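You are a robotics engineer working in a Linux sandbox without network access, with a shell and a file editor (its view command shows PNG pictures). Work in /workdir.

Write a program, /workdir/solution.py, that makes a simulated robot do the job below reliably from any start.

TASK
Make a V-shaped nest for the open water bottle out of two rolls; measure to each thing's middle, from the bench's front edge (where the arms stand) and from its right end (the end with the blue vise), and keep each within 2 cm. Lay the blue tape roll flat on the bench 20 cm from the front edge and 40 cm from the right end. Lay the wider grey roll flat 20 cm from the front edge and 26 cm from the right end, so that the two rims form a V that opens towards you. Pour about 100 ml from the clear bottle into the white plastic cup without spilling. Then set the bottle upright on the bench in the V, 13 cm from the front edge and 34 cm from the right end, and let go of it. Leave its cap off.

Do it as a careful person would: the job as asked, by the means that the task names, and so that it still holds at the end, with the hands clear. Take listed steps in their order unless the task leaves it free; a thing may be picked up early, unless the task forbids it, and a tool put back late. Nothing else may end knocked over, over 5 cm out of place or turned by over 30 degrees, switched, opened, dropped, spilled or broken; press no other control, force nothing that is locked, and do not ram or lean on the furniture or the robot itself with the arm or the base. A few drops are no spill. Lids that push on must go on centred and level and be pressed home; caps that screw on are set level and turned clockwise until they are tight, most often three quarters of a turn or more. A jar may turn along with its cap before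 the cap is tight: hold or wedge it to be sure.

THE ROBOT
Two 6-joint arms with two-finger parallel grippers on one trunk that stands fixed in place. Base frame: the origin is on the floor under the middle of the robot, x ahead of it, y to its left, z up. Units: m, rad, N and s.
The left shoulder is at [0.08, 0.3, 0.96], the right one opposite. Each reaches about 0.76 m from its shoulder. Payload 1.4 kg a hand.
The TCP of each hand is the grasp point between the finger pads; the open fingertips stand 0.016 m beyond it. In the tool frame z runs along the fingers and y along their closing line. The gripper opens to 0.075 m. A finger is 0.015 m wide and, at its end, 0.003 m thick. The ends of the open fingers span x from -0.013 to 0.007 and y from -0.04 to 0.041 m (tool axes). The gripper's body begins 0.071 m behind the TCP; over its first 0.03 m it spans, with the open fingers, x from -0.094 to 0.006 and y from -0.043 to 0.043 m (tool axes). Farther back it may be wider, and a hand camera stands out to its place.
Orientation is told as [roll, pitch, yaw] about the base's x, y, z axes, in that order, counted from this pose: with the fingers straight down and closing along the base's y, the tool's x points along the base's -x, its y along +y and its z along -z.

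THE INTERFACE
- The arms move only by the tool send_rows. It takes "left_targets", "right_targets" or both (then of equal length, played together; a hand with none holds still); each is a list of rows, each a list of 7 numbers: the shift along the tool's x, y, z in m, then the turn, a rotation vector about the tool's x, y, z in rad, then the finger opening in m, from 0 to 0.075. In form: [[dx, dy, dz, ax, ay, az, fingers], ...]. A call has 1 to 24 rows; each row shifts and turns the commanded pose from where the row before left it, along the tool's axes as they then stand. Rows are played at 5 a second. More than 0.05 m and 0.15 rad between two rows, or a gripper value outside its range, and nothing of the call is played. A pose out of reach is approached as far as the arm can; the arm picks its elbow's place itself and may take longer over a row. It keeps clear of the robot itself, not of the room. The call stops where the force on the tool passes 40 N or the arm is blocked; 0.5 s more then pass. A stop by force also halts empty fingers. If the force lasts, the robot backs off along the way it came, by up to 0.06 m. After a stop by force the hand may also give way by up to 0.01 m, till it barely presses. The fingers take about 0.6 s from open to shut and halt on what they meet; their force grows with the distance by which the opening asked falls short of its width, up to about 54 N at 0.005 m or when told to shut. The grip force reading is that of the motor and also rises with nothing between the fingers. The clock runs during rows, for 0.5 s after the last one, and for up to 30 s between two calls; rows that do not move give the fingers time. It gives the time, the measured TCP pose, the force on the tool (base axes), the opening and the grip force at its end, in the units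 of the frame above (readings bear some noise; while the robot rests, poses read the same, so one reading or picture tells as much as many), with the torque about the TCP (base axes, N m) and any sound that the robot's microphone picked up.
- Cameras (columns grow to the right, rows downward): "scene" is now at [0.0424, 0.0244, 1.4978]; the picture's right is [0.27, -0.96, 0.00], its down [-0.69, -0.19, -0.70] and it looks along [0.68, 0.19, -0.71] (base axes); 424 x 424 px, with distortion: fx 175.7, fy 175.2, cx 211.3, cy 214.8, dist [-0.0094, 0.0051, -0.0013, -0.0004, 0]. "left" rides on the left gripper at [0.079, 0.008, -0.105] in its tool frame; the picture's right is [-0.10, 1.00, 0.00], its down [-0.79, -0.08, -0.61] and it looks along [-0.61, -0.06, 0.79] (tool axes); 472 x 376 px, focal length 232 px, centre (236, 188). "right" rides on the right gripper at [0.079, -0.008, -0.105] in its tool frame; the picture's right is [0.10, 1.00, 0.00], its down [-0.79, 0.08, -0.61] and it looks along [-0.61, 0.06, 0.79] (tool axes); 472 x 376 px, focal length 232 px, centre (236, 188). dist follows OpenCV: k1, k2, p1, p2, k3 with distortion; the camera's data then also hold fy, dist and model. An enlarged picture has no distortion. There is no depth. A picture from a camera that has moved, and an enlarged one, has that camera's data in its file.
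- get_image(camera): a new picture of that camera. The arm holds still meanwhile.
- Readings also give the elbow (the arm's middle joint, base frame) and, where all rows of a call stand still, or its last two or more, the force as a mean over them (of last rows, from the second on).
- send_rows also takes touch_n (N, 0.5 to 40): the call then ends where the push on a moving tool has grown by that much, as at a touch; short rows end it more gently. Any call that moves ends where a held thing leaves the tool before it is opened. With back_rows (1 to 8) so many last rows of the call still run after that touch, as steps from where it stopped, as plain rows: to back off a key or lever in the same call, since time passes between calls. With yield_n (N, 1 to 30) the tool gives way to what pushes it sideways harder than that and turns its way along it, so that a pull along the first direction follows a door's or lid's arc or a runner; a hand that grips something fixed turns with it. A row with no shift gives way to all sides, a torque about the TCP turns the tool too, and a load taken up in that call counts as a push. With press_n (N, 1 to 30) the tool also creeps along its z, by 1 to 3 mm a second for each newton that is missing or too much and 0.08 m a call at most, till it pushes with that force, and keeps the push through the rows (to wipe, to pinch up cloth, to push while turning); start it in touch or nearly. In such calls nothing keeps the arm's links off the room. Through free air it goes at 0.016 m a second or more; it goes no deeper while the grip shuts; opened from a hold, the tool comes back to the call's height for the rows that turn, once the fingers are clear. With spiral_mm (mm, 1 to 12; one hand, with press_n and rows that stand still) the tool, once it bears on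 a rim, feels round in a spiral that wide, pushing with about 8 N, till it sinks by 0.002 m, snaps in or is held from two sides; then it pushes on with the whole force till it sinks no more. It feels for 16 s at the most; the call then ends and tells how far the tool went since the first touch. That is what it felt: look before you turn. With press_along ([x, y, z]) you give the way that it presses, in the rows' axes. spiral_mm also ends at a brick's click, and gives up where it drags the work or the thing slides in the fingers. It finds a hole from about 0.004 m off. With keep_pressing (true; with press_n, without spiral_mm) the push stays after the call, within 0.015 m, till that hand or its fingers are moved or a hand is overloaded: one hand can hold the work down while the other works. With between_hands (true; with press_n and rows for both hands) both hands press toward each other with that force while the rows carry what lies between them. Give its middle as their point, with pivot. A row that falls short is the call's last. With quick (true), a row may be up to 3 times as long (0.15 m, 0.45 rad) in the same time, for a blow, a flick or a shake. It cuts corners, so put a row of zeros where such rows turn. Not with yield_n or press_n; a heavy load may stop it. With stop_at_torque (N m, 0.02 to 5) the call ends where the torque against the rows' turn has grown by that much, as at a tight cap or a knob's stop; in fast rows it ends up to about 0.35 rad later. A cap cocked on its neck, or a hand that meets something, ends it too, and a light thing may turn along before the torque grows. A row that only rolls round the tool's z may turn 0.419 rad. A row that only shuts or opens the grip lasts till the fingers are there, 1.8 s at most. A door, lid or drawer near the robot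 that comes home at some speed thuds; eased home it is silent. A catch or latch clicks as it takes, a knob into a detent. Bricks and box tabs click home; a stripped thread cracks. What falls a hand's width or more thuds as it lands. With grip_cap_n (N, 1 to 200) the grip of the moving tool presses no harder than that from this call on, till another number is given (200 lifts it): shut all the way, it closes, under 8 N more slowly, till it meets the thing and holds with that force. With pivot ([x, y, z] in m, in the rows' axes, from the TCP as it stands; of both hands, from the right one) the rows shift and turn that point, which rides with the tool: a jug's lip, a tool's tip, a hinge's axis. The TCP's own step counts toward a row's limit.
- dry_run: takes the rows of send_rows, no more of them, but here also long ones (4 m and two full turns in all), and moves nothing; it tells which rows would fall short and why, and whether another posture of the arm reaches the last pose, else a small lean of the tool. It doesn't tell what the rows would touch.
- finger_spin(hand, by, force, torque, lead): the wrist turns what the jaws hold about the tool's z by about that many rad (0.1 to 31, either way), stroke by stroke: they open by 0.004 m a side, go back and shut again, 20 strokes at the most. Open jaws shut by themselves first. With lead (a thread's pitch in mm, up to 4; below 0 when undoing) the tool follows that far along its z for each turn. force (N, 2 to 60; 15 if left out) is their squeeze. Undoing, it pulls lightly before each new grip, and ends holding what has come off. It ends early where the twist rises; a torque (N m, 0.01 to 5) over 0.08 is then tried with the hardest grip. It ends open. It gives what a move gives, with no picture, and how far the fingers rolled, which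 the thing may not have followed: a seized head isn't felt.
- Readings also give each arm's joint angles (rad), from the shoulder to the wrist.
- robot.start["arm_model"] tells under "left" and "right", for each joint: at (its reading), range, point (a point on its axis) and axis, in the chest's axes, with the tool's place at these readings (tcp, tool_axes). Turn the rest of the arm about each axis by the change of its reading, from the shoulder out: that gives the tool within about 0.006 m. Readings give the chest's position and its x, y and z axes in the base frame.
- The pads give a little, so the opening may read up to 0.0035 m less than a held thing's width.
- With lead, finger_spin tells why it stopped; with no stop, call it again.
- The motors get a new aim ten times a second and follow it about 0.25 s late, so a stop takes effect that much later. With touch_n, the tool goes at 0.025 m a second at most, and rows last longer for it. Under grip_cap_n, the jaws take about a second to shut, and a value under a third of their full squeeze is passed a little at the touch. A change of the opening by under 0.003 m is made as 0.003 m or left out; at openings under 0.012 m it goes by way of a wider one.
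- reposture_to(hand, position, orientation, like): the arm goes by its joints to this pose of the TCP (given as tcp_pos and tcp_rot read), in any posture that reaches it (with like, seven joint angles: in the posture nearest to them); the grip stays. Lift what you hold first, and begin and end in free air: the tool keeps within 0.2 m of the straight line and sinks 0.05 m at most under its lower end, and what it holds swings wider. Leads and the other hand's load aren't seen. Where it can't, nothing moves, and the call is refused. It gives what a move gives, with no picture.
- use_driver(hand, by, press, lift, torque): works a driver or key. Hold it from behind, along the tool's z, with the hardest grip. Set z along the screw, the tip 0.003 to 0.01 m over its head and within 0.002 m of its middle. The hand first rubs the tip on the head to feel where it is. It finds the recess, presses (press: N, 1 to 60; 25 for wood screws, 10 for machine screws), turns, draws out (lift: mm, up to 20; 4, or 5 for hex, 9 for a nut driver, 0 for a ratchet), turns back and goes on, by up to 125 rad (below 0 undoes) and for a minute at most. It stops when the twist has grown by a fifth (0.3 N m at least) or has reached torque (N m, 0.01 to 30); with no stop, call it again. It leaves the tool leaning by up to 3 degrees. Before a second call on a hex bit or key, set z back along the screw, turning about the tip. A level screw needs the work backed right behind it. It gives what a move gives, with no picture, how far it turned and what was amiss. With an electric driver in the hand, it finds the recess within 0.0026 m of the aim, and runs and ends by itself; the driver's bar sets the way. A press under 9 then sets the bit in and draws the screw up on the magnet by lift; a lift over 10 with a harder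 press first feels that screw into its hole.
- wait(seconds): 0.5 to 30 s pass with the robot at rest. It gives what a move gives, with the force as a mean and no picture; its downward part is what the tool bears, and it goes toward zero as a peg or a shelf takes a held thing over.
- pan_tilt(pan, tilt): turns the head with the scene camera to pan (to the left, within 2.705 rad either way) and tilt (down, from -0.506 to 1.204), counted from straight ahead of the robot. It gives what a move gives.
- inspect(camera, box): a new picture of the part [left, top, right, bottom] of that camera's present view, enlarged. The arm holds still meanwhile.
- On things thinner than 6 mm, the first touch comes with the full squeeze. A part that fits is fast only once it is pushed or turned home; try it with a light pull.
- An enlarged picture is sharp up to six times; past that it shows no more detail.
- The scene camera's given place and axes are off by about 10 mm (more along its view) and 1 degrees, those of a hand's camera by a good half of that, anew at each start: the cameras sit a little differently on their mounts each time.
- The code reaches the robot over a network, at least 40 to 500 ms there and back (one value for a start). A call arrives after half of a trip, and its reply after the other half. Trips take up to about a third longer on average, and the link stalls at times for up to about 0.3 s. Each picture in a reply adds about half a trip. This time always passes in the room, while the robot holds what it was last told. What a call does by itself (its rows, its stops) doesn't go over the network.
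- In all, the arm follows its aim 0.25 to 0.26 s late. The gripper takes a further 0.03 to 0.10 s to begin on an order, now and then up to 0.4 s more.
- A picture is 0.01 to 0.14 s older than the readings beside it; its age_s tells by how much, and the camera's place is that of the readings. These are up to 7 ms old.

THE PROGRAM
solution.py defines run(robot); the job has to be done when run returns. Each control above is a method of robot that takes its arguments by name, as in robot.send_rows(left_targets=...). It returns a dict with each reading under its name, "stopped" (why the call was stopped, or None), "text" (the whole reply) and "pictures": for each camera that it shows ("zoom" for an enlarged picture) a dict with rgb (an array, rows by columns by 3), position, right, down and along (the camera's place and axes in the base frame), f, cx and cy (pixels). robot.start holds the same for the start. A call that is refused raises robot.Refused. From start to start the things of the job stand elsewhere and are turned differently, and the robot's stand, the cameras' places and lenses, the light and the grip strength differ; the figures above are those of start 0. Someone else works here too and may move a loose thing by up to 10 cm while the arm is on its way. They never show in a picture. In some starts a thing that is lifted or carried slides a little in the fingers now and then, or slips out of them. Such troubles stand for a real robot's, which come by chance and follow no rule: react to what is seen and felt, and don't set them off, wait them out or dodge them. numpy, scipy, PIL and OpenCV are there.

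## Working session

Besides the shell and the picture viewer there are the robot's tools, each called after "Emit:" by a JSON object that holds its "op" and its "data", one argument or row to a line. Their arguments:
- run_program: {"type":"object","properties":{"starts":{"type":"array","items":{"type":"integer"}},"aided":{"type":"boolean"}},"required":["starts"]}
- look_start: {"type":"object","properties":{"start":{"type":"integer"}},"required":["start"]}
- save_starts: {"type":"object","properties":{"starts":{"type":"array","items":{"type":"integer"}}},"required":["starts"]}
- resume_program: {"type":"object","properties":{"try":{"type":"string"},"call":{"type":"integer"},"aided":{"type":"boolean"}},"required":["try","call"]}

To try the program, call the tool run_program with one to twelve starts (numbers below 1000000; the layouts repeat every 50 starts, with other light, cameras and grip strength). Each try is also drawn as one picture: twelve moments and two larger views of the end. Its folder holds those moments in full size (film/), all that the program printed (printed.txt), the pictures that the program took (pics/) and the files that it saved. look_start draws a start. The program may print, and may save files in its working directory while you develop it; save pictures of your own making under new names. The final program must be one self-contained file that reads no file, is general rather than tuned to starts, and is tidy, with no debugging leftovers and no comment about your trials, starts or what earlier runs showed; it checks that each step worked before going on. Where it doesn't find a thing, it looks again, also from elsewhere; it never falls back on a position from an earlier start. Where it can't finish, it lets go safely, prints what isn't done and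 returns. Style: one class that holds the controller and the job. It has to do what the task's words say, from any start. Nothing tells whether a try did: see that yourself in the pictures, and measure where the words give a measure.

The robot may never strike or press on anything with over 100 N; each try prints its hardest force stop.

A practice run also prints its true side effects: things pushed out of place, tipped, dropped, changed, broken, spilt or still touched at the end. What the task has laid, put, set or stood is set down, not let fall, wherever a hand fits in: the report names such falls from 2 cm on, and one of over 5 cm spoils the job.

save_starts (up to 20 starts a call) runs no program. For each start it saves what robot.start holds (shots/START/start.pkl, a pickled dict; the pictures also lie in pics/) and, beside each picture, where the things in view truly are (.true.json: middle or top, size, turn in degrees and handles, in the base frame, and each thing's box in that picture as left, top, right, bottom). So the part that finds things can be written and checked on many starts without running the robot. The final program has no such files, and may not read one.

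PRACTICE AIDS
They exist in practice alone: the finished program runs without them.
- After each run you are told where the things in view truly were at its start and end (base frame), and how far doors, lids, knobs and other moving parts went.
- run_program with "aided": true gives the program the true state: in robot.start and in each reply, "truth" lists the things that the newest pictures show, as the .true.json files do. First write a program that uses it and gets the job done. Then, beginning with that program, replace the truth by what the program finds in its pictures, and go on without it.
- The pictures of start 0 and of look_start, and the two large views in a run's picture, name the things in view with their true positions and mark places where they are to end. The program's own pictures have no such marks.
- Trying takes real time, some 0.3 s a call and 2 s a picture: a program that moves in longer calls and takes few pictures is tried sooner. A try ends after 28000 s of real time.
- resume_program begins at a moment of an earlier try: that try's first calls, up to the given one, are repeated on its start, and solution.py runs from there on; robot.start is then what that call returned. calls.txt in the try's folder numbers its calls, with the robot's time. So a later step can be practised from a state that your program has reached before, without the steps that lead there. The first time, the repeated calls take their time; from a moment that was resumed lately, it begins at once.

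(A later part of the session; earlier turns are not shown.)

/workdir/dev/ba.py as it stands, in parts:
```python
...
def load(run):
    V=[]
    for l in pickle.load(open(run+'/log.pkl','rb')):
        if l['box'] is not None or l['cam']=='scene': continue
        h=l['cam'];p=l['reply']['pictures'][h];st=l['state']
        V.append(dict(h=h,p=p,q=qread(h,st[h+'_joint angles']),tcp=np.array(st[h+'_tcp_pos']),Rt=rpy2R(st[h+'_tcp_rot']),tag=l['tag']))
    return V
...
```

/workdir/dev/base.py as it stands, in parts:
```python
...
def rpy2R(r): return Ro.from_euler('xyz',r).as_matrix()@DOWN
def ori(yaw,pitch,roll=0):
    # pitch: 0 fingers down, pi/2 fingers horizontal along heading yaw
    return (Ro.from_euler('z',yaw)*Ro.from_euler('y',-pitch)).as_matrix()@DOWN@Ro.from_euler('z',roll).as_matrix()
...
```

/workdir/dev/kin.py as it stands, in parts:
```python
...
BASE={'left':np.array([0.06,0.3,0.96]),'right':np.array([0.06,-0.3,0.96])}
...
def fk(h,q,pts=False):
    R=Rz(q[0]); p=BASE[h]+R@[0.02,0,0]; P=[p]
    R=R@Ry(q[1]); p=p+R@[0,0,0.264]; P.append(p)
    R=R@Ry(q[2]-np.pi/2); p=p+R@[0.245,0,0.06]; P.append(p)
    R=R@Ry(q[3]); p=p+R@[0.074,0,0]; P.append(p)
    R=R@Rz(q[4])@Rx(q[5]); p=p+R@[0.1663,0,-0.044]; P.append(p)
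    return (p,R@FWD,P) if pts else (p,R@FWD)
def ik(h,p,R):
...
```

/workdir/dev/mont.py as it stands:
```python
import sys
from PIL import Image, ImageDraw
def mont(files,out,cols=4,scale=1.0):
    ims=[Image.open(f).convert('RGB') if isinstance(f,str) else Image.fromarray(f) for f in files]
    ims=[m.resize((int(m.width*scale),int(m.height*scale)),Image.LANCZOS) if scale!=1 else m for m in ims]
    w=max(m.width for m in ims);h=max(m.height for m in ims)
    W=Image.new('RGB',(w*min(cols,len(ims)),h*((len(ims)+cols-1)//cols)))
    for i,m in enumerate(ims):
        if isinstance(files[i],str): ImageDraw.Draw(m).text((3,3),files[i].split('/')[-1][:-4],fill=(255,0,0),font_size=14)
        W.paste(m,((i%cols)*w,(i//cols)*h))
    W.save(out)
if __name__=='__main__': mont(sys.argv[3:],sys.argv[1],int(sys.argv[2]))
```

```bash
cd /workdir; ls runs/008_start25 runs/008_start25/pics | head -70; cat runs/008_start25/printed.txt | cut -c1-260 | head -90; python3 -c "
import json
for t in json.load(open('shots/0/pics/000_scene.true.json'))['things']: print(t)"
```

```text
runs/008_start25:
calls.txt
film
film.png
log.pkl
pics
printed.txt
solution.py

runs/008_start25/pics:
097_scene.json
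097_scene.png
108_right.json
108_right.png
109_zoom.json
109_zoom.png
111_zoom.json
111_zoom.png
112_zoom.json
112_zoom.png
114_zoom.json
114_zoom.png
115_zoom.json
115_zoom.png
124_zoom.json
124_zoom.png
125_zoom.json
125_zoom.png
127_zoom.json
127_zoom.png
128_zoom.json
128_zoom.png
131_zoom.json
131_zoom.png
132_zoom.json
132_zoom.png
134_zoom.json
134_zoom.png
135_zoom.json
135_zoom.png
137_zoom.json
137_zoom.png
138_zoom.json
138_zoom.png
140_zoom.json
140_zoom.png
142_zoom.json
142_zoom.png
144_zoom.json
144_zoom.png
145_zoom.json
145_zoom.png
147_zoom.json
147_zoom.png
148_zoom.json
148_zoom.png
151_zoom.json
151_zoom.png
152_zoom.json
152_zoom.png
155_zoom.json
155_zoom.png
156_zoom.json
156_zoom.png
162_zoom.json
162_zoom.png
119.6 left goal [0.404  0.0333 0.965 ] err [0.002  0.0003 0.0049] [-0.4 -0.4  0.4] F [0.5, 0.7, 1.0] w 0.075 0.1
120.9 left goal [0.4356 0.0088 0.945 ] err [-0.0016  0.0033 -0.0015] [0.2 0.4 0.4] F [-5.6, 4.3, 1.1] w 0.075 0.0 []
123.2 left goal [ 0.4854 -0.0298  0.945 ] err [-0.0002  0.0024  0.0034] [-0.6 -0.6  0.3] F [-3.7, 2.8, -0.1] w 0.075 0.0 []
125.3 left goal [ 0.483 -0.028  0.945] err [ 0.0012 -0.0012  0.0041] [-1.  -0.4 -0.1] F [0.1, 0.9, 0.4] w 0.0618 35.3 []
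128.0 left goal [ 0.483 -0.028  1.03 ] err [-0.0131  0.0097 -0.0568] [ 5.4  7.8 -0.1] F [-0.1, -0.3, -7.9] w 0.0616 34.4 []
look (np.float64(0.7455339256565081), array([0.2395, 0.449 , 0.6142, 0.9385, 0.4248, 1.9011]), array([ 0.4232, -0.0738,  1.365 ])) 48.20497961506846
136.5 right goal [ 0.5349 -0.0745  1.2953] err [-0.0004 -0.0053 -0.0014] [-0.7 -0.2 -0.8] F [-6.9, -2.0, -8.4] w 0.0 38.3
theta 0 1.2288978643562887
141.0 left goal [0.6681 0.0788 1.007 ] err [-0.0188  0.003  -0.0494] [ 2.6  8.3 -0.2] F [-7.4, 2.6, -6.0] w 0.0616 34.9 []
   tilt 8.7 []
[{'name': 'water bottle', 'centre': [0.65, 0.082, 0.973], 'size': [0.064, 0.064, 0.213], 'yaw': -12.0, 'tilt': 7, 'foot_top_z': [0.863, 1.084]}, {'name': 'empty mixing cup', 'centre': [0.712, 0.181, 0.903], 'size': [0.084, 0.082, 0.085], 'yaw': 42.0, 'tilt': 0
theta 0 1.2288978643562887
143.0 left goal [0.6813 0.0767 1.0416] err [-0.0185  0.0034 -0.0585] [ 3.  10.  -0.1] F [-11.1, 4.1, -5.8] w 0.0616 34.2 []
   tilt 4.3 []
[{'name': 'water bottle', 'centre': [0.662, 0.081, 0.998], 'size': [0.064, 0.064, 0.213], 'yaw': -12.0, 'tilt': 2, 'foot_top_z': [0.89, 1.107]}, {'name': 'empty mixing cup', 'centre': [0.712, 0.181, 0.903], 'size': [0.084, 0.082, 0.085], 'yaw': 42.0, 'tilt': 0
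theta 15 1.3019763690268225
145.8 left goal [0.6814 0.0671 1.0322] err [-0.0109  0.0048 -0.0458] [3.2 7.8 0.5] F [-0.5, -0.2, -1.8] w 0.0616 34.8 []
   tilt 14.1 []
theta 30 1.2454423033476094
148.1 left goal [0.6747 0.0599 1.0104] err [-0.0105  0.0045 -0.0482] [3.2 8.3 0.9] F [0.5, -1.1, -1.9] w 0.0616 35.0 []
   tilt 29.9 []
theta 45 1.1357804292214384
150.4 left goal [0.6726 0.0584 1.0003] err [-0.0081  0.0042 -0.0484] [3.1 8.2 0.8] F [-1.8, -0.1, -2.1] w 0.0616 34.5 []
   tilt 45.1 []
theta 50 1.0949900447149385
151.9 left goal [0.6688 0.0547 0.9994] err [-0.0056  0.004  -0.0467] [3.2 7.7 1. ] F [-0.1, -0.2, -2.7] w 0.0616 34.2 []
   tilt 49.7 []
theta 55 1.0441362355765693
154.4 left goal [0.6652 0.0518 0.9978] err [-0.0055  0.0025 -0.0482] [3.  7.8 0.9] F [1.2, -0.9, -2.8] w 0.0616 34.3 []
   tilt 55.2 []
theta 60 0.99156574777466
156.9 left goal [0.6634 0.0506 0.9984] err [-0.0047  0.002  -0.0454] [3.  7.3 0.7] F [-1.3, -0.7, -2.8] w 0.0616 34.0 []
   tilt 59.9 []
[{'name': 'water bottle', 'centre': [0.664, 0.071, 0.956], 'size': [0.064, 0.064, 0.213], 'yaw': -14.0, 'tilt': 58, 'foot_top_z': [0.868, 1.043]}, {'name': 'empty mixing cup', 'centre': [0.712, 0.181, 0.903], 'size': [0.084, 0.082, 0.085], 'yaw': 42.0, 'tilt':
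theta 64 0.9605563376338875
159.7 left goal [0.6613 0.048  1.0019] err [-0.0035  0.0024 -0.0437] [3.3 7.  0.8] F [-0.3, -0.2, -2.1] w 0.0616 34.7 []
   tilt 63.5 []
[{'name': 'water bottle', 'centre': [0.663, 0.07, 0.96], 'size': [0.064, 0.064, 0.213], 'yaw': -15.0, 'tilt': 62, 'foot_top_z': [0.877, 1.043]}, {'name': 'empty mixing cup', 'centre': [0.712, 0.181, 0.903], 'size': [0.084, 0.082, 0.085], 'yaw': 42.0, 'tilt': 0
theta 68 0.9203709759825411
162.6 left goal [0.659  0.0452 1.0057] err [-0.0015  0.0021 -0.0402] [3.1 6.  0.8] F [2.0, -1.0, -3.6] w 0.0616 34.2 []
   tilt 67.7 []
[{'name': 'water bottle', 'centre': [0.663, 0.068, 0.965], 'size': [0.064, 0.064, 0.213], 'yaw': -15.0, 'tilt': 66, 'foot_top_z': [0.889, 1.042]}, {'name': 'empty mixing cup', 'centre': [0.712, 0.181, 0.903], 'size': [0.084, 0.082, 0.085], 'yaw': 43.0, 'tilt':
theta 72 0.8428153831878751
165.4 left goal [0.6564 0.0433 1.0084] err [ 0.0003  0.0023 -0.0356] [2.7 5.5 0.9] F [1.1, -0.7, -1.2] w 0.0616 34.0 []
   tilt 72.1 []
[{'name': 'water bottle', 'centre': [0.663, 0.067, 0.972], 'size': [0.064, 0.064, 0.213], 'yaw': -16.0, 'tilt': 70, 'foot_top_z': [0.901, 1.042]}, {'name': 'empty mixing cup', 'centre': [0.711, 0.18, 0.903], 'size': [0.084, 0.082, 0.085], 'yaw': 44.0, 'tilt': 
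theta 75 0.7842748131361783
168.2 left goal [0.6542 0.0419 1.0086] err [ 0.0009  0.0023 -0.0312] [2.8 4.5 0.8] F [0.6, -0.4, -0.9] w 0.0616 34.5 []
   tilt 74.6 []
[{'name': 'water bottle', 'centre': [0.662, 0.066, 0.975], 'size': [0.064, 0.064, 0.213], 'yaw': -17.0, 'tilt': 73, 'foot_top_z': [0.909, 1.042]}, {'name': 'empty mixing cup', 'centre': [0.71, 0.179, 0.904], 'size': [0.084, 0.082, 0.085], 'yaw': 45.0, 'tilt': 
theta 78 0.7254533202756224
171.1 left goal [0.6528 0.041  1.0087] err [ 0.0011  0.0021 -0.0256] [2.5 3.5 0.8] F [1.6, -0.4, -1.1] w 0.0616 34.2 []
   tilt 77.7 []
[{'name': 'water bottle', 'centre': [0.661, 0.065, 0.98], 'size': [0.064, 0.064, 0.213], 'yaw': -17.0, 'tilt': 76, 'foot_top_z': [0.918, 1.041]}, {'name': 'empty mixing cup', 'centre': [0.709, 0.178, 0.905], 'size': [0.084, 0.082, 0.085], 'yaw': 45.0, 'tilt': 
theta 80 0.6861024500728996
173.9 left goal [0.6521 0.0406 1.0064] err [ 0.001   0.0017 -0.0213] [2.8 2.5 0.7] F [-0.2, -0.8, -1.1] w 0.0616 34.4 []
   tilt 79.4 []
[{'name': 'water bottle', 'centre': [0.66, 0.064, 0.982], 'size': [0.064, 0.064, 0.213], 'yaw': -17.0, 'tilt': 78, 'foot_top_z': [0.923, 1.041]}, {'name': 'empty mixing cup', 'centre': [0.708, 0.177, 0.906], 'size': [0.084, 0.082, 0.085], 'yaw': 45.0, 'tilt': 
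theta 82 0.6466570422461384
176.8 left goal [0.652  0.0407 1.0063] err [ 0.0013  0.0017 -0.0168] [2.3 2.1 0.8] F [-1.4, 0.7, -0.5] w 0.0616 34.0 []
   tilt 82.1 []
[{'name': 'water bottle', 'centre': [0.66, 0.064, 0.985], 'size': [0.064, 0.064, 0.213], 'yaw': -18.0, 'tilt': 80, 'foot_top_z': [0.93, 1.04]}, {'name': 'empty mixing cup', 'centre': [0.708, 0.176, 0.907], 'size': [0.084, 0.082, 0.085], 'yaw': 46.0, 'tilt': 8,
theta 60 0.99156574777466
181.2 left goal [0.6564 0.0518 0.9693] err [-0.002  -0.002  -0.0198] [ 1.7  0.6 -0.7] F [0.2, -0.7, -3.8] w 0.0616 33.9 []
   tilt 60.0 []
[{'name': 'water bottle', 'centre': [0.66, 0.068, 0.953], 'size': [0.064, 0.064, 0.213], 'yaw': -16.0, 'tilt': 59, 'foot_top_z': [0.867, 1.04]}, {'name': 'empty mixing cup', 'centre': [0.714, 0.182, 0.903], 'size': [0.084, 0.082, 0.085], 'yaw': 43.0, 'tilt': 0
theta 30 1.2454423033476094
185.4 left goal [0.663  0.0651 0.9825] err [-0.0072 -0.0012 -0.0307] [-0.2  4.3 -0.6] F [1.4, -1.1, -3.8] w 0.0616 34.2 []
   tilt 33.2 []
theta 0 1.2288978643562887
189.5 left goal [0.6735 0.0799 1.0343] err [-0.0118  0.0072 -0.0637] [2.5 9.1 0.6] F [7.3, -1.3, -5.7] w 0.0616 34.1 []
   tilt 6.1 []
[{'name': 'water bottle', 'centre': [0.663, 0.091, 0.985], 'size': [0.064, 0.064, 0.213], 'yaw': -11.0, 'tilt': 4, 'foot_top_z': [0.876, 1.094]}, {'name': 'empty mixing cup', 'centre': [0.714, 0.185, 0.903], 'size': [0.084, 0.082, 0.085], 'yaw': 40.0, 'tilt': 
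192.9 left goal [ 0.545 -0.01   1.025] err [-0.0082  0.0086 -0.0482] [4.4 7.  0.4] F [5.6, -3.2, -3.1] w 0.0616 33.7 []
196.6 left goal [ 0.545 -0.01   0.945] err [-0.001   0.0022  0.0044] [0.3 0.7 0.3] F [-0.9, 1.0, 3.6] w 0.0616 34.4 []
198.5 left goal [ 0.545 -0.01   0.945] err [0.0011 0.0006 0.0088] [-0.3 -0.3  0.3] F [-0.6, -0.4, 1.9] w 0.0748 0.0 []
200.4 left goal [0.4692 0.0385 0.945 ] err [ 0.0017 -0.0008 -0.0045] [0.4 0.8 0.2] F [5.5, -3.5, -0.1] w 0.0748 0.1 []
{'name': "painter's tape roll", 'centre': [0.613, 0.31, 0.878], 'size': [0.112, 0.112, 0.036], 'yaw': 90.0, 'tilt': 0, 'foot_top_z': [0.86, 0.896], 'box': [176, 206, 198, 225]}
{'name': 'edge banding roll', 'centre': [0.577, -0.136, 0.871], 'size': [0.14, 0.14, 0.022], 'yaw': -5.0, 'tilt': 0, 'foot_top_z': [0.86, 0.882], 'box': [262, 228, 297, 257]}
{'name': 'water bottle', 'centre': [0.517, 0.118, 0.966], 'size': [0.064, 0.064, 0.213], 'yaw': -87.0, 'tilt': 0, 'foot_top_z': [0.86, 1.073], 'box': [212, 203, 229, 247]}
{'name': 'empty mixing cup', 'centre': [0.644, 0.115, 0.903], 'size': [0.084, 0.082, 0.085], 'yaw': -98.0, 'tilt': 0, 'foot_top_z': [0.86, 0.945], 'box': [223, 203, 236, 227]}
{'name': 'main bench middle drawer', 'centre': [0.601, 0.4, 0.719], 'handles': [[0.4, 0.4, 0.74]], 'moves': 'slides', 'axis': [-1.0, 0.0, 0.0], 'now': 0.0, 'shut_open': [0.0, 0.36], 'box': [129, 243, 201, 275]}
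{'name': 'oak flooring sample', 'centre': [0.55, 0.57, 0.871], 'size': [0.14, 0.057, 0.022], 'yaw': -90.0, 'tilt': 0, 'foot_top_z': [0.86, 0.882], 'box': [135, 215, 150, 224]}
{'name': 'moisture meter', 'centre': [0.72, -0.207, 0.874], 'size': [0.133, 0.055, 0.028], 'yaw': -90.0, 'tilt': 0, 'foot_top_z': [0.86, 0.888], 'box': [280, 214, 309, 229]}
{'name': 'oak filler block', 'centre': [0.74, 0.46, 0.88], 'size': [0.13, 0.05, 0.04], 'yaw': -90.0, 'tilt': 0, 'foot_top_z': [0.86, 0.9]}
{'name': 'main bench right drawer', 'centre': [0.601, -0.027, 0.719], 'handles': [[0.4, -0.027, 0.74]], 'moves': 'slides', 'axis': [-1.0, 0.0, 0.0], 'now': 0.0, 'shut_open': [0.0, 0.36], 'box': [201, 260, 300, 299]}
```

View /workdir/start0/pics/000_scene.png

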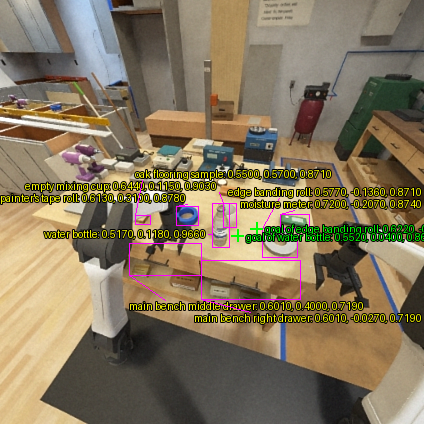

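```bash
cd /workdir; python3 -c "
import sys; sys.path.insert(0,'dev')
from ov import *
out=[]
L=pickle.load(open('runs/006_start4/log.pkl','rb'))
for i in range(12):
    l=L[i]; out.append(np.ascontiguousarray(l['reply']['pictures'][l['cam']]['rgb'][::-1,::-1]))
mont(out,'pics/a.png',4)
"
```

```text
(no output)
```

View /workdir/pics/a.png

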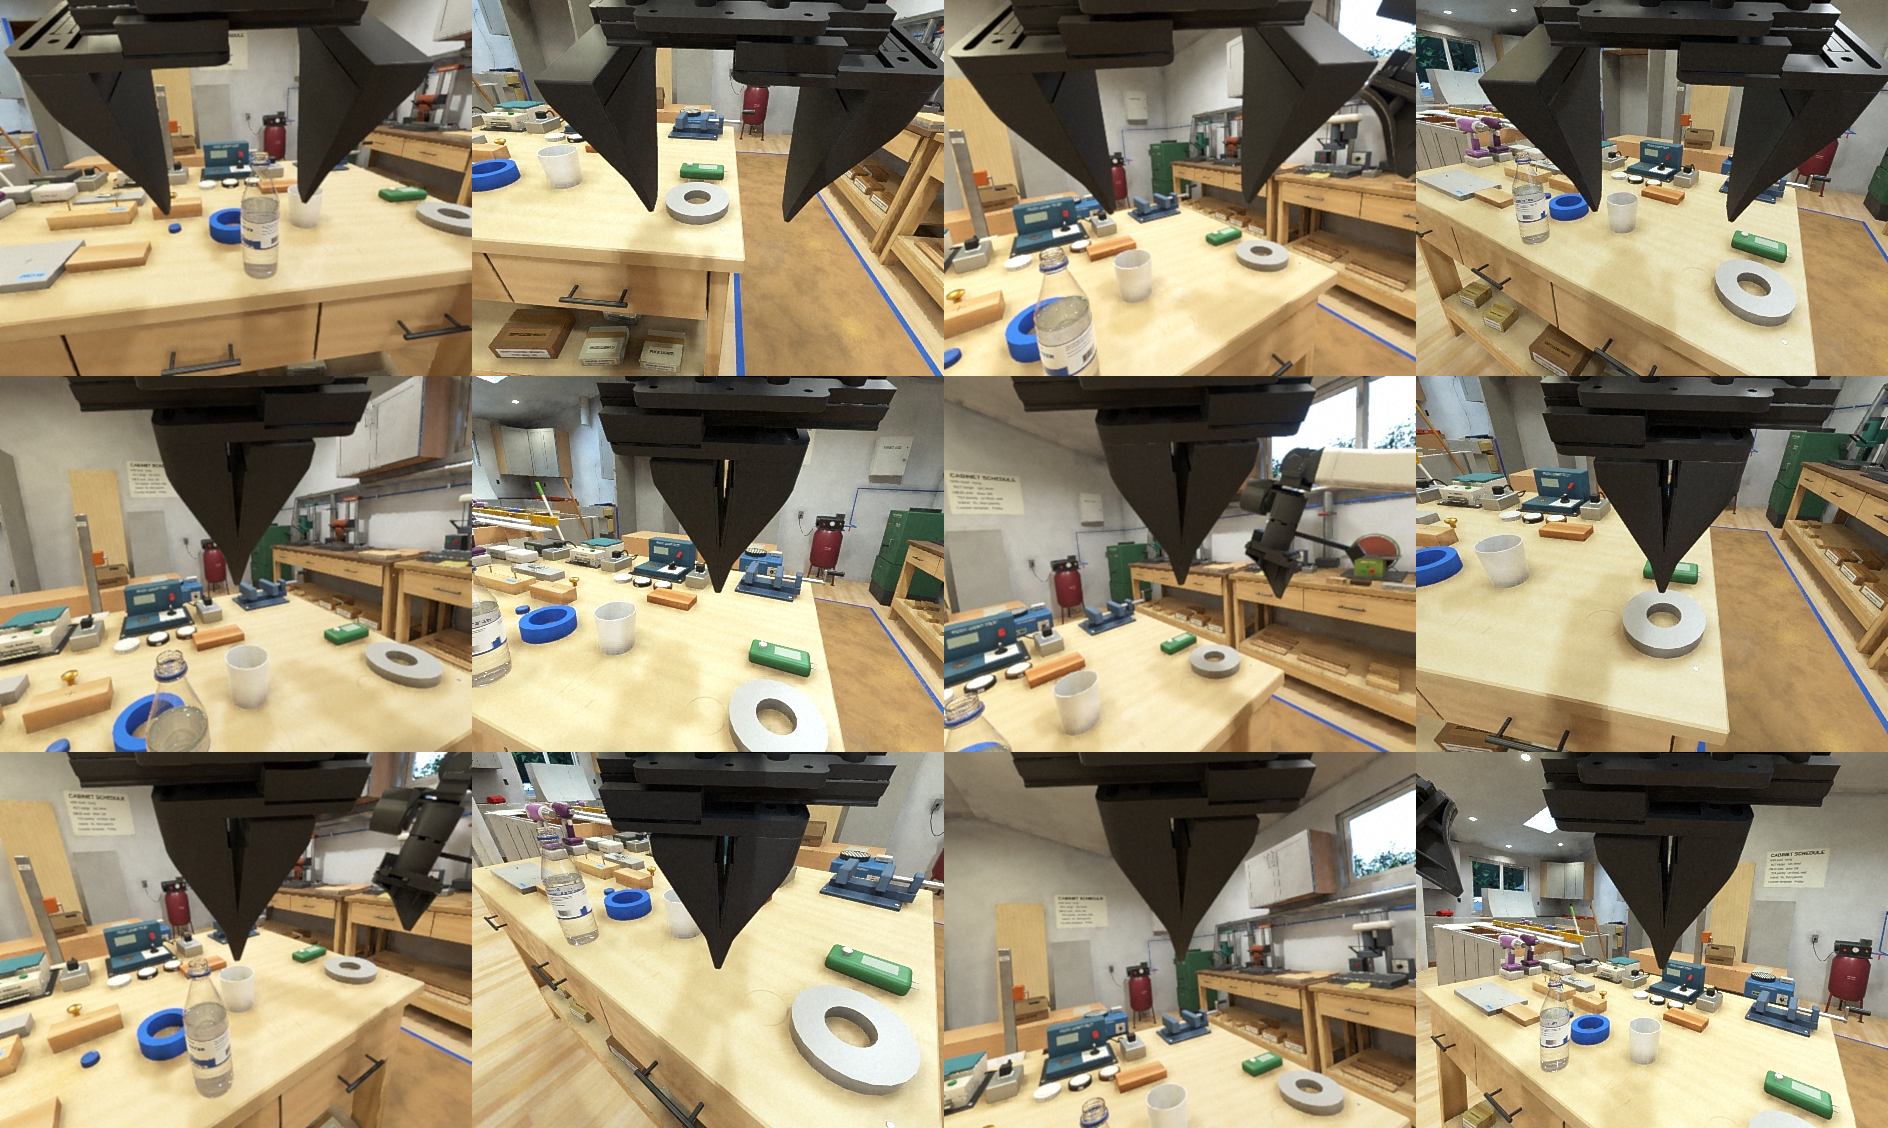

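```bash
cd /workdir; python3 -c "
import sys; sys.path.insert(0,'dev')
from ov import *
out=[]
L=pickle.load(open('runs/007_start25/log.pkl','rb'))
for l in L:
    if l['cam']=='left' and l['box'] is None: print(l['tag']); out.append(np.ascontiguousarray(l['reply']['pictures'][l['cam']]['rgb'][::-1,::-1]))
mont(out[:8],'pics/a.png',4)
L=pickle.load(open('runs/008_start25/log.pkl','rb'))
out=[]
for l in L:
    p=list(l['reply']['pictures'].values())[0]
    if l['tag'] in('cup0','s0','s72','s82','end','cup82'): print(l['tag'],l['box'],l['reply']['text'][:300]); out.append(np.ascontiguousarray(p['rgb']))
mont(out[:12],'pics/b.png',4)
"; tail -30 runs/008_start25/calls.txt | cut -c1-250
```

```text
bottle pre
bottle pre
bottle at
bottle held
cup pre
cup held
tape pre
tape held
cup0 None taken
cup0 [79, 30, 148, 100] 5.37 times; it has an f, cx and cy of its own
s0 [216, 127, 382, 294] 2.53 times; it has an f, cx and cy of its own
cup0 [79, 30, 148, 100] 5.37 times; it has an f, cx and cy of its own
s0 [216, 127, 382, 294] 2.53 times; it has an f, cx and cy of its own
cup0 [79, 30, 148, 100] 5.37 times; it has an f, cx and cy of its own
s72 [216, 127, 382, 294] 2.53 times; it has an f, cx and cy of its own
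s82 [216, 127, 382, 294] 2.53 times; it has an f, cx and cy of its own
cup82 [79, 30, 148, 100] 5.37 times; it has an f, cx and cy of its own
s0 [216, 127, 382, 294] 2.53 times; it has an f, cx and cy of its own
cup0 [79, 30, 148, 100] 5.37 times; it has an f, cx and cy of its own
end [148, 154, 277, 284] 3.25 times; it has an f, cx and cy of its own
105 162.6 s send_rows
106 162.7 s inspect
107 163.0 s inspect
108 165.4 s send_rows
109 165.6 s inspect
110 165.9 s inspect
111 168.2 s send_rows
112 168.4 s inspect
113 168.7 s inspect
114 171.1 s send_rows
115 171.3 s inspect
116 171.6 s inspect
117 173.9 s send_rows
118 174.1 s inspect
119 174.4 s inspect
120 176.8 s send_rows
121 176.9 s inspect
122 177.2 s inspect
123 181.2 s send_rows
124 181.4 s inspect
125 181.6 s inspect
126 185.4 s send_rows
127 189.5 s send_rows
128 189.7 s inspect
129 190.0 s inspect
130 192.9 s send_rows
131 196.6 s send_rows
132 198.5 s send_rows
133 200.4 s send_rows
134 200.6 s inspect
```

View /workdir/pics/a.png

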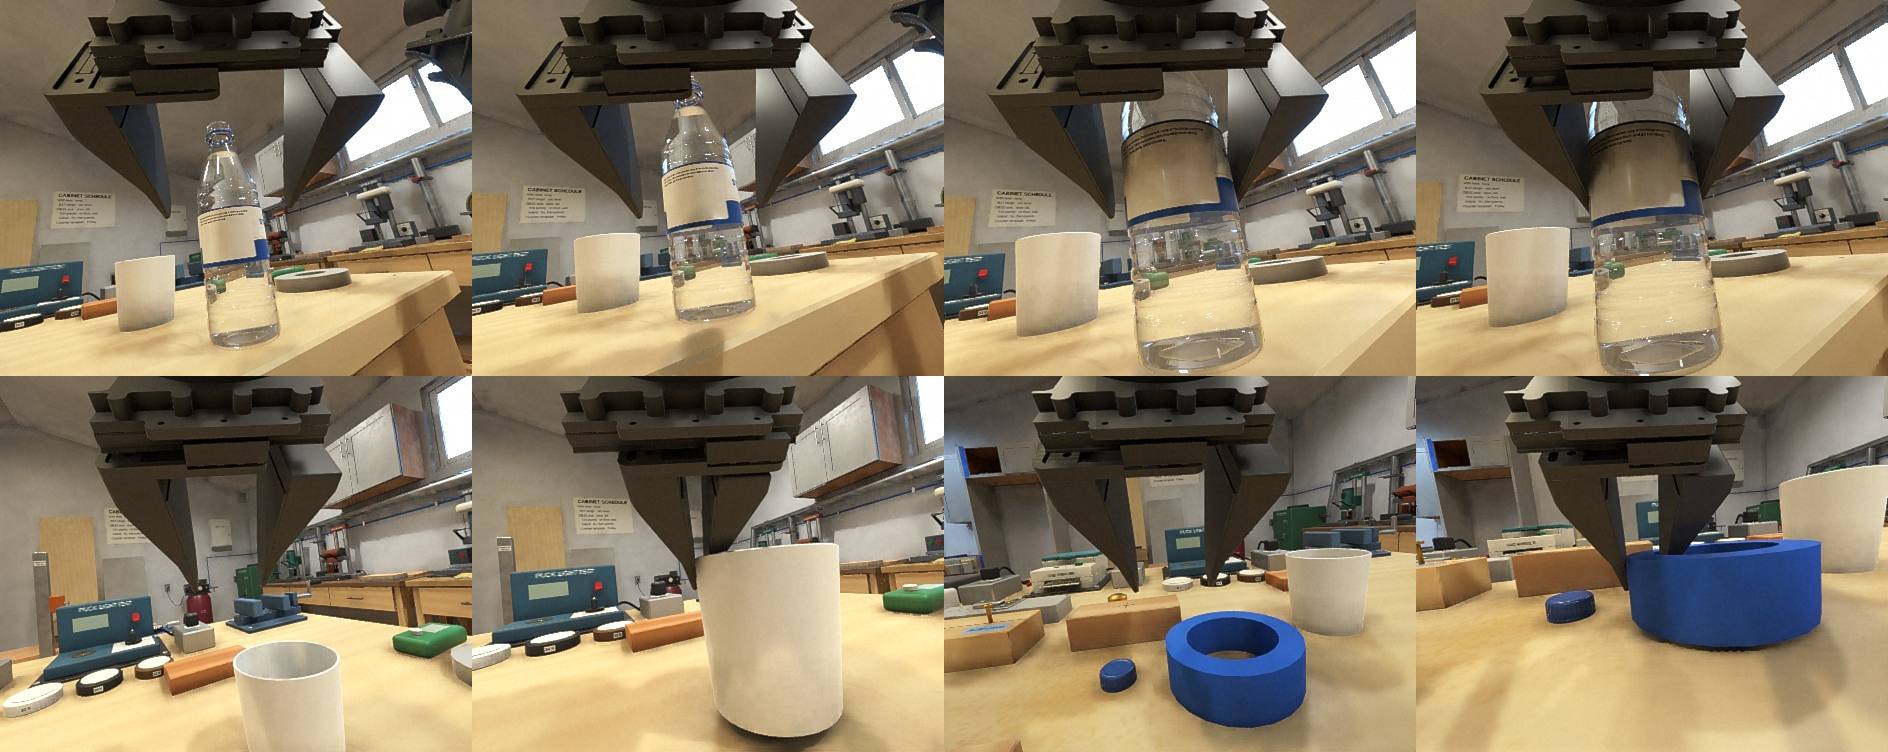

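View /workdir/pics/b.png

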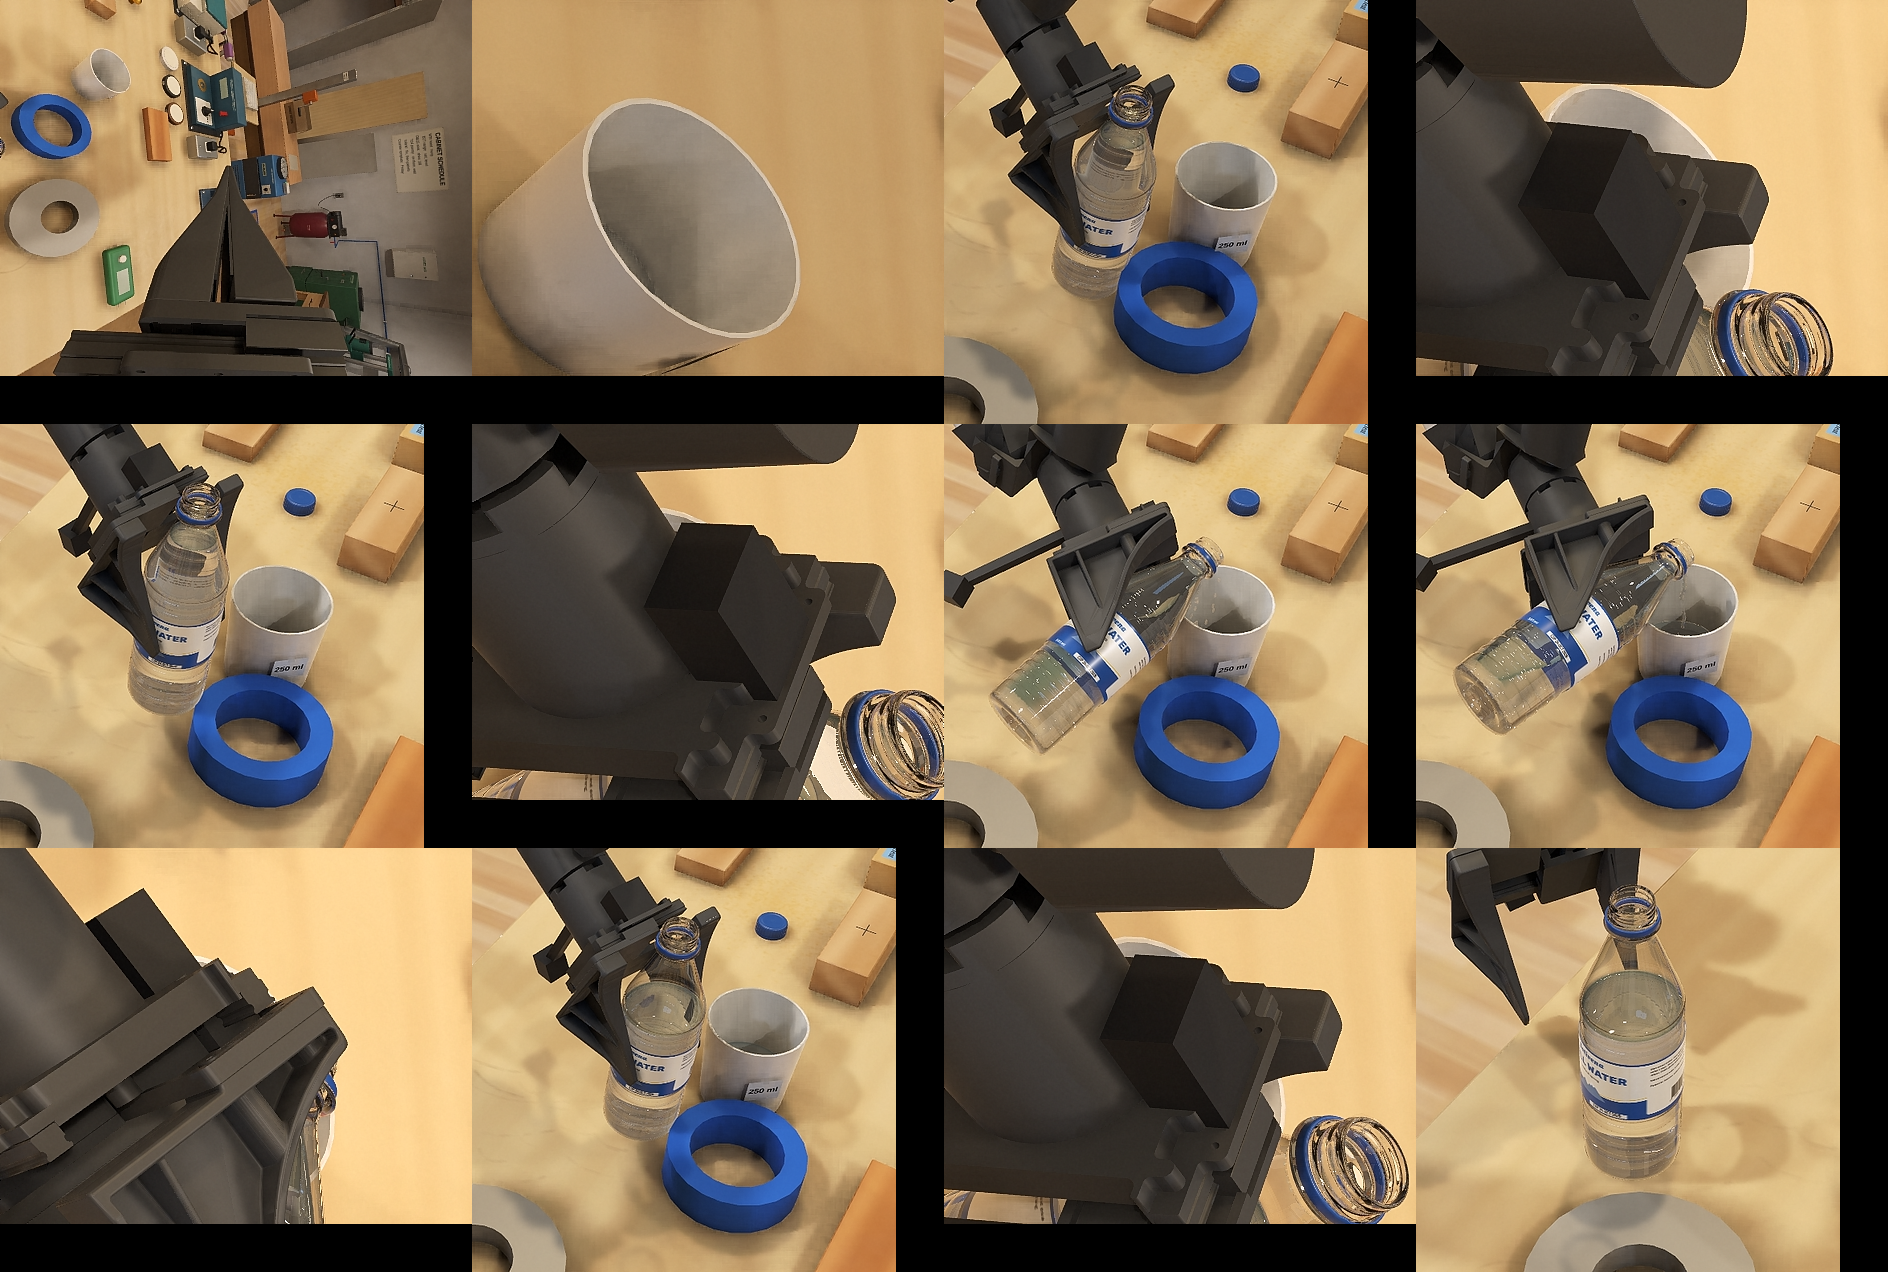

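```bash
cd /workdir
cat > dev/p5.py <<'E'
import pickle
KP=np.array([80,80,80,10,10,10.])
up=np.array([0,0,1.])
class J:
    def __init__(s,r):
        s.r=r; s.last=r.start; s.log=[]; s.jl=[]
        s.cmd={h:s.q(h) for h in BASE}; s.des=dict(s.cmd); s.w={'left':.075,'right':0.}; s.load=0; s.bias={h:np.zeros(6) for h in BASE}
    def q(s,h): return ik(h,np.array(s.last[h+'_tcp_pos']),rpy2R(s.last[h+'_tcp_rot']))
    def sag(s,h,q):
        z=fk(h,q)[0][2]; return np.array([(fk(h,q+e)[0][2]-z)/1e-5 for e in np.eye(6)*1e-5])/KP
    def go(s,h,q,n,hold=1,load=None,tag='',**kw):
        if load is not None: s.load=load
        c=q+s.bias[h]+(s.load*s.sag(h,q) if h=='left' else 0)
        P=[fk(h,s.cmd[h]+(c-s.cmd[h])*i/n) for i in range(n+1)]
        rows=[[*map(float,R0.T@(p1-p0)),*map(float,Ro.from_matrix(R0.T@R1).as_rotvec()),s.w[h]] for (p0,R0),(p1,R1) in zip(P,P[1:])]+[[0,0,0,0,0,0,s.w[h]]]*hold
        for i in range(0,len(rows),24):
            s.last=s.r.send_rows(**{h+'_targets':rows[i:i+24]},**kw)
            if s.last['stopped']: print('STOP',s.last['stopped'])
        m=s.q(h); print('%.1f'%s.last['clock'],tag,h[0],'err',((fk(h,m)[0]-fk(h,q)[0])*1e3).round(1),'dq',np.degrees(m-q).round(2),'cmd-m',np.degrees(c-m).round(2),'move',np.degrees(c-s.cmd[h]).round(1),'load',round(s.load,2),'F',s.last[h+'_force'])
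        s.jl.append((h,q,c,m,s.load,s.last['clock'])); s.cmd[h]=c; s.des[h]=q
    def to(s,h,p,R,n,**kw): s.go(h,ik(h,p,R),n,**kw)
    def trim(s,h,n=1,g=.8,hold=1):
        for i in range(n):
            s.bias[h]=s.bias[h]+g*(s.des[h]-s.q(h)); s.go(h,s.des[h],1,hold=hold,tag='trim')
    def snap(s,cam,tag='',box=None):
        r=s.r.get_image(camera=cam) if box is None else s.r.inspect(camera=cam,box=box)
        s.log.append(dict(tag=tag,cam=cam,box=box,reply=r,state={k:v for k,v in s.last.items() if k not in('pictures',)})); return r
def az(h,p): return np.arctan2(p[1]-BASE[h][1],p[0]-BASE[h][0])
def box(p,X,half):
    c=(np.array(X)-p['position'])@np.array([p['right'],p['down'],p['along']]).T
    u,v=p['f']*c[0]/c[2]+p['cx'],p['f']*c[1]/c[2]+p['cy']; k=p['f']*half/c[2]; H,W=p['rgb'].shape[:2]
    return [int(max(0,u-k)),int(max(0,v-k)),int(min(W,u+k)),int(min(H,v+k))]
def lookpose(h,X):
    rng=np.random.default_rng(0); best=(-9,None)
    for q in rng.uniform([.2,-.3,.1,.3,-1.4,-1.95],[1.0,1.0,1.3,1.45,1.4,1.95],(30000,6)):
        p,R=fk(h,q)
        if p[2]<1.2: continue
        o=p+R@[0.079,-0.008,-0.105]; d=X-o; c=np.array([[.1,1,0],[-.79,.08,-.61],[-.61,.06,.79]])@(R.T@d)
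        if c[2]<0.1: continue
        u,v=236+232*c[0]/c[2],188+232*c[1]/c[2]
        if not(90<u<382 and 65<v<110): continue
        s=-d[2]/np.linalg.norm(d)
        if s>best[0]: best=(s,q,o)
    print('look',best,np.degrees(np.arcsin(best[0]))); return best[1]
def run(robot):
    b=J(robot); L,R_='left','right'
    sc=b.snap('scene','all')['pictures']['scene']
    cup=np.array([0.712,0.181,0.945]); c=np.array([0.483,-0.028])
    def side(c,z=.945,back=0):
        p=np.array([c[0],c[1],z]); a=az(L,p); return p-back*np.array([np.cos(a),np.sin(a),0]),ori(a,np.radians(70))
    b.to(L,*side(c,.965,.1),20); b.to(L,*side(c,back=.06),3); b.to(L,*side(c,back=-.003),6); b.trim(L,2)
    b.w[L]=0.; b.to(L,*side(c),1,hold=6,grip_cap_n=40)
    b.snap('scene','b0',box(sc,[*c,.97],0.13))
    for l in (2,3,4,4.5): b.to(L,*side(c,.955),2,load=l,tag='lift')
    b.bias[L]*=0
    b.to(L,*side(c,.96),2); b.to(L,*side([.475,.1],.96),8); b.to(L,*side([.475,.3],.96),10)
    a=az(L,cup+[0,.12,0]); f=np.array([np.cos(a),np.sin(a),0]); d=-np.array([-f[1],f[0],0]); k=np.cross(up,d)
    def pose(th):
        t=np.radians(th); Q=Ro.from_rotvec(k*t).as_matrix()
        tcp=cup-0.135*d+up*0.025
        return tcp,Q@ori(a,np.radians(70))
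    b.to(L,*pose(0),12); b.trim(L,2)
    b.go(R_,lookpose(R_,cup),40)
    rp=b.snap(R_,'all')['pictures'][R_]
    def pics(t):
        b.snap(R_,'cup'+t,box(rp,cup-0.02*up,0.07)); b.snap(R_,'bot'+t,box(rp,cup-0.1*d+0.04*up,0.14))
        b.snap(L,'own'+t); r=b.snap('scene','s'+t,box(sc,cup-0.09*d,0.16))
        print([(t['centre'],t['tilt']) for t in r['truth'] if 'cup' in t['name'] or 'bottle' in t['name']])
    pics('0')
    for th,load in [(30,4.5),(55,4.5),(65,4.5),(72,4.4),(76,4.3),(79,4.1),(81,4.0),(81,3.9),(83,3.7),(83,3.6),(55,3.6),(0,3.6)]:
        b.to(L,*pose(th),max(2,int(abs(th-getattr(b,'th',0))/3)),load=load,tag='th%d'%th); b.th=th; b.trim(L,1,hold=8)
        if th!=30: pics(str(th))
    print(b.last['text'])
    p=pose(0)[0]; b.to(L,*side(p,.945),6); b.to(L,*side(p,.943),6,load=0); b.w[L]=.075; b.to(L,*side(p),1,hold=4); b.to(L,*side(p,back=.1),8)
    pics('end'); b.snap('scene','b1',box(sc,[*p[:2],.97],0.13))
    pickle.dump(b.log,open('log.pkl','wb')); pickle.dump(b.jl,open('jl.pkl','wb'))
E
cat dev/kin.py dev/base.py dev/p5.py > solution.py; grep -n "" runs/007_start25/calls.txt | tail -4; head -3 runs/008_start25/calls.txt
```

```text
74:74 107.5 s send_rows
75:75 107.7 s inspect
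76:76 109.1 s send_rows
77:77 114.0 s send_rows
1 1.2 s send_rows
2 3.7 s send_rows
3 9.2 s send_rows
```

Emit:
{"op": "resume_program", "data": {
  "try": "runs/007_start25",
  "call": 77,
  "aided": true
}}

```text
start 25: the program ran to its end; ended at 232 s after 102 calls; force stops 0; side effects: tint cup was pushed out of place; picture: runs/009_start25/film.png
truly, at the start (base frame, m): painter's tape roll middle [0.637, 0.31, 0.878], turned 1.0 degrees; main bench top top [0.55, 0.35, 0.86], turned -90.0 degrees; edge banding roll middle [0.599, -0.206, 0.871], turned 171.0 degrees; water bottle middle [0.476, 0.047, 0.966], turned -21.0 degrees; empty mixing cup middle [0.659, 0.083, 0.903], turned 24.0 degrees; oak flooring sample middle [0.55, 0.52, 0.871], turned -90.0 degrees; main bench middle drawer middle [0.601, 0.35, 0.719], slid to 0.0 (shut 0.0, open 0.36); lid middle [0.65, 0.41, 0.866], turned -90.0 degrees; moisture meter middle [0.72, -0.257, 0.874], turned -90.0 degrees; moisture meter button middle [0.72, -0.215, 0.893], slid to -0.0 (shut 0.0, open 0.004); main bench right drawer middle [0.601, -0.077, 0.719], slid to 0.0 (shut 0.0, open 0.36); oak filler block middle [0.74, 0.41, 0.88], turned -90.0 degrees; right cleat screw middle [0.74, 0.57, 0.913], slid to 0.0 (shut 0.0, open 0.02)
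truly, at the end (base frame, m): painter's tape roll middle [0.625, 0.059, 0.878], turned -25.0 degrees; main bench top top [0.55, 0.35, 0.86], turned -90.0 degrees; edge banding roll middle [0.618, -0.106, 0.871], turned -170.0 degrees; water bottle middle [0.702, 0.322, 0.966], turned 15.0 degrees; empty mixing cup middle [0.711, 0.174, 0.903], turned 33.0 degrees; lid middle [0.65, 0.41, 0.866], turned -90.0 degrees; main bench middle drawer middle [0.601, 0.35, 0.719], slid to 0.0 (shut 0.0, open 0.36); oak flooring sample middle [0.55, 0.52, 0.871], turned -90.0 degrees; oak filler block middle [0.757, 0.435, 0.88], turned -85.0 degrees; brass knob middle [0.84, 0.44, 0.875], turned -90.0 degrees; right cleat screw middle [0.74, 0.57, 0.913], slid to 0.0 (shut 0.0, open 0.02); hanging cleat middle [0.74, 0.63, 0.879], turned -90.0 degrees; cedar offcut middle [0.875, 0.08, 0.872], turned -90.0 degrees; white puck light middle [0.955, 0.33, 0.868], turned -90.0 degrees; black puck light middle [0.955, 0.245, 0.868], turned -90.0 degrees; bronze puck light middle [0.955, 0.16, 0.868], turned -90.0 degrees
truly, parts that move: main bench middle drawer slides from 0 (shut) to 360 (open) mm: 0 at the start, 0 to 0 on the way, 0 at the end; moisture meter button slides from 0 (shut) to 4 (open) mm: -0 at the start, -0 to -0 on the way, -0 at the end; main bench right drawer slides from 0 (shut) to 360 (open) mm: 0 at the start, 0 to 0 on the way, 0 at the end; right cleat screw slides from 0 (shut) to 20 (open) mm: 0 at the start, 0 to 0 on the way, 0 at the end
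03], 1)]
210.6 th55 l err [ -6.6   7.2 -28.3] dq [0.12 1.86 0.24 2.4  1.74 1.79] cmd-m [-0.25  1.29  1.17  3.57 -0.7   1.77] move [  1.9  -6.4  -2.6  18.4  -5.3 -30.6] load 3.6 F [1.0, 0.4, 3.7]
213.1 trim l err [ -5.9   5.3 -31.3] dq [ 0.27  1.83  0.35  2.6   0.64 -0.14] cmd-m [-0.49 -0.17  0.87  1.45 -0.99  2.28] move [-0.1 -1.5 -0.2 -1.9 -1.4 -1.4] load 3.6 F [2.5, 0.5, 0.0]
[([0.706, 0.303, 0.951], 58), ([0.711, 0.174, 0.903], 0)]
218.7 th0 l err [ -3.4   9.4 -24.6] dq [0.37 1.62 0.76 0.23 1.15 2.53] cmd-m [-0.59  0.02  0.41  3.65 -1.96 -1.14] move [  9.   -4.3  -4.8  16.5 -25.5 -51.9] load 3.6 F [0.4, 0.8, 0.1]
221.2 trim l err [ -5.5   2.5 -23.9] dq [ 0.3   1.31  0.39  1.78 -0.24  0.04] cmd-m [-0.82 -0.97  0.17  1.91 -1.49 -0.68] move [-0.3 -1.3 -0.6 -0.2 -0.9 -2. ] load 3.6 F [3.2, 1.4, -2.3]
[([0.705, 0.322, 0.968], 5), ([0.711, 0.174, 0.903], 0)]
clock: 221.2
left_tcp_pos: [0.7063, 0.3185, 0.9461]
left_tcp_rot: [-0.007, -1.161, 0.009]
left_force: [3.2, 1.4, -2.3]
left_mean force: [2.89, 1.2, -2.22]
left_ft_torque: [0.16, -0.21, 0.05]
left_gripper_width: 0.0616
left_finger_force: 33.0
left_joint angles: [-0.037, 0.757, 0.0, 1.335, -0.112, 1.539, -0.01]
left_elbow: [0.2608, 0.307, 1.1519]
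right_tcp_pos: [0.485, 0.028, 1.3124]
right_tcp_rot: [-1.213, 0.285, 2.486]
right_force: [-0.7, -1.2, -0.8]
right_mean force: [-0.41, -0.5, -0.41]
right_ft_torque: [-0.03, 0.03, -0.02]
right_gripper_width: 0.0
right_finger_force: 38.2
right_joint angles: [0.703, 0.401, 0.0, 0.628, 0.885, 1.47, -1.909]
right_elbow: [0.1541, -0.2201, 1.203]
left joints allow a turn about the tool's z of: [2.094, -2.094]
chest position: [0.0001, 0.0, 0.96]
chest axes: [[1.0, 0.0, 0.0], [0.0, 1.0, 0.0], [0.0, 0.0, 1.0]]
224.4  l err [-3.2 -0.2 -0.4] dq [ 0.19 -0.34 -0.7   2.62 -0.75 -0.09] cmd-m [-0.71  0.68  1.27  1.07 -0.95 -0.55] move [-0.4  1.7  2.9 -4.7  1.6 -0.6] load 3.6 F [5.2, 0.7, 2.7]
226.5  l err [-3.6 -0.5 -0.5] dq [ 0.17 -0.37 -0.8   2.99 -0.76 -0.22] cmd-m [-0.7   2.35  2.54  5.05 -0.94 -0.41] move [ 0.   1.8  1.4  4.  -0.  -0. ] load 0 F [1.8, 1.8, 6.4]
228.2  l err [-22.6  -3.9 -44.3] dq [ 0.09  1.03  0.93  7.47 -1.43 -0.2 ] cmd-m [-0.61  0.94  0.8   0.57 -0.27 -0.44] move [ 0.  -0.2 -0.2  0.4  0.   0. ] load 0 F [0.4, 1.8, 2.8]
230.7  l err [-30.4  -6.7 -63.1] dq [-0.15  2.75  1.2   8.75 -1.52 -0.31] cmd-m [-0.37 -0.77  0.53 -0.71 -0.18 -0.33] move [ -0.  -19.9  32.7 -12.8   0.   -0. ] load 0 F [4.2, 0.8, -1.7]
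[([0.702, 0.322, 0.966], 0), ([0.711, 0.174, 0.903], 0)]
```

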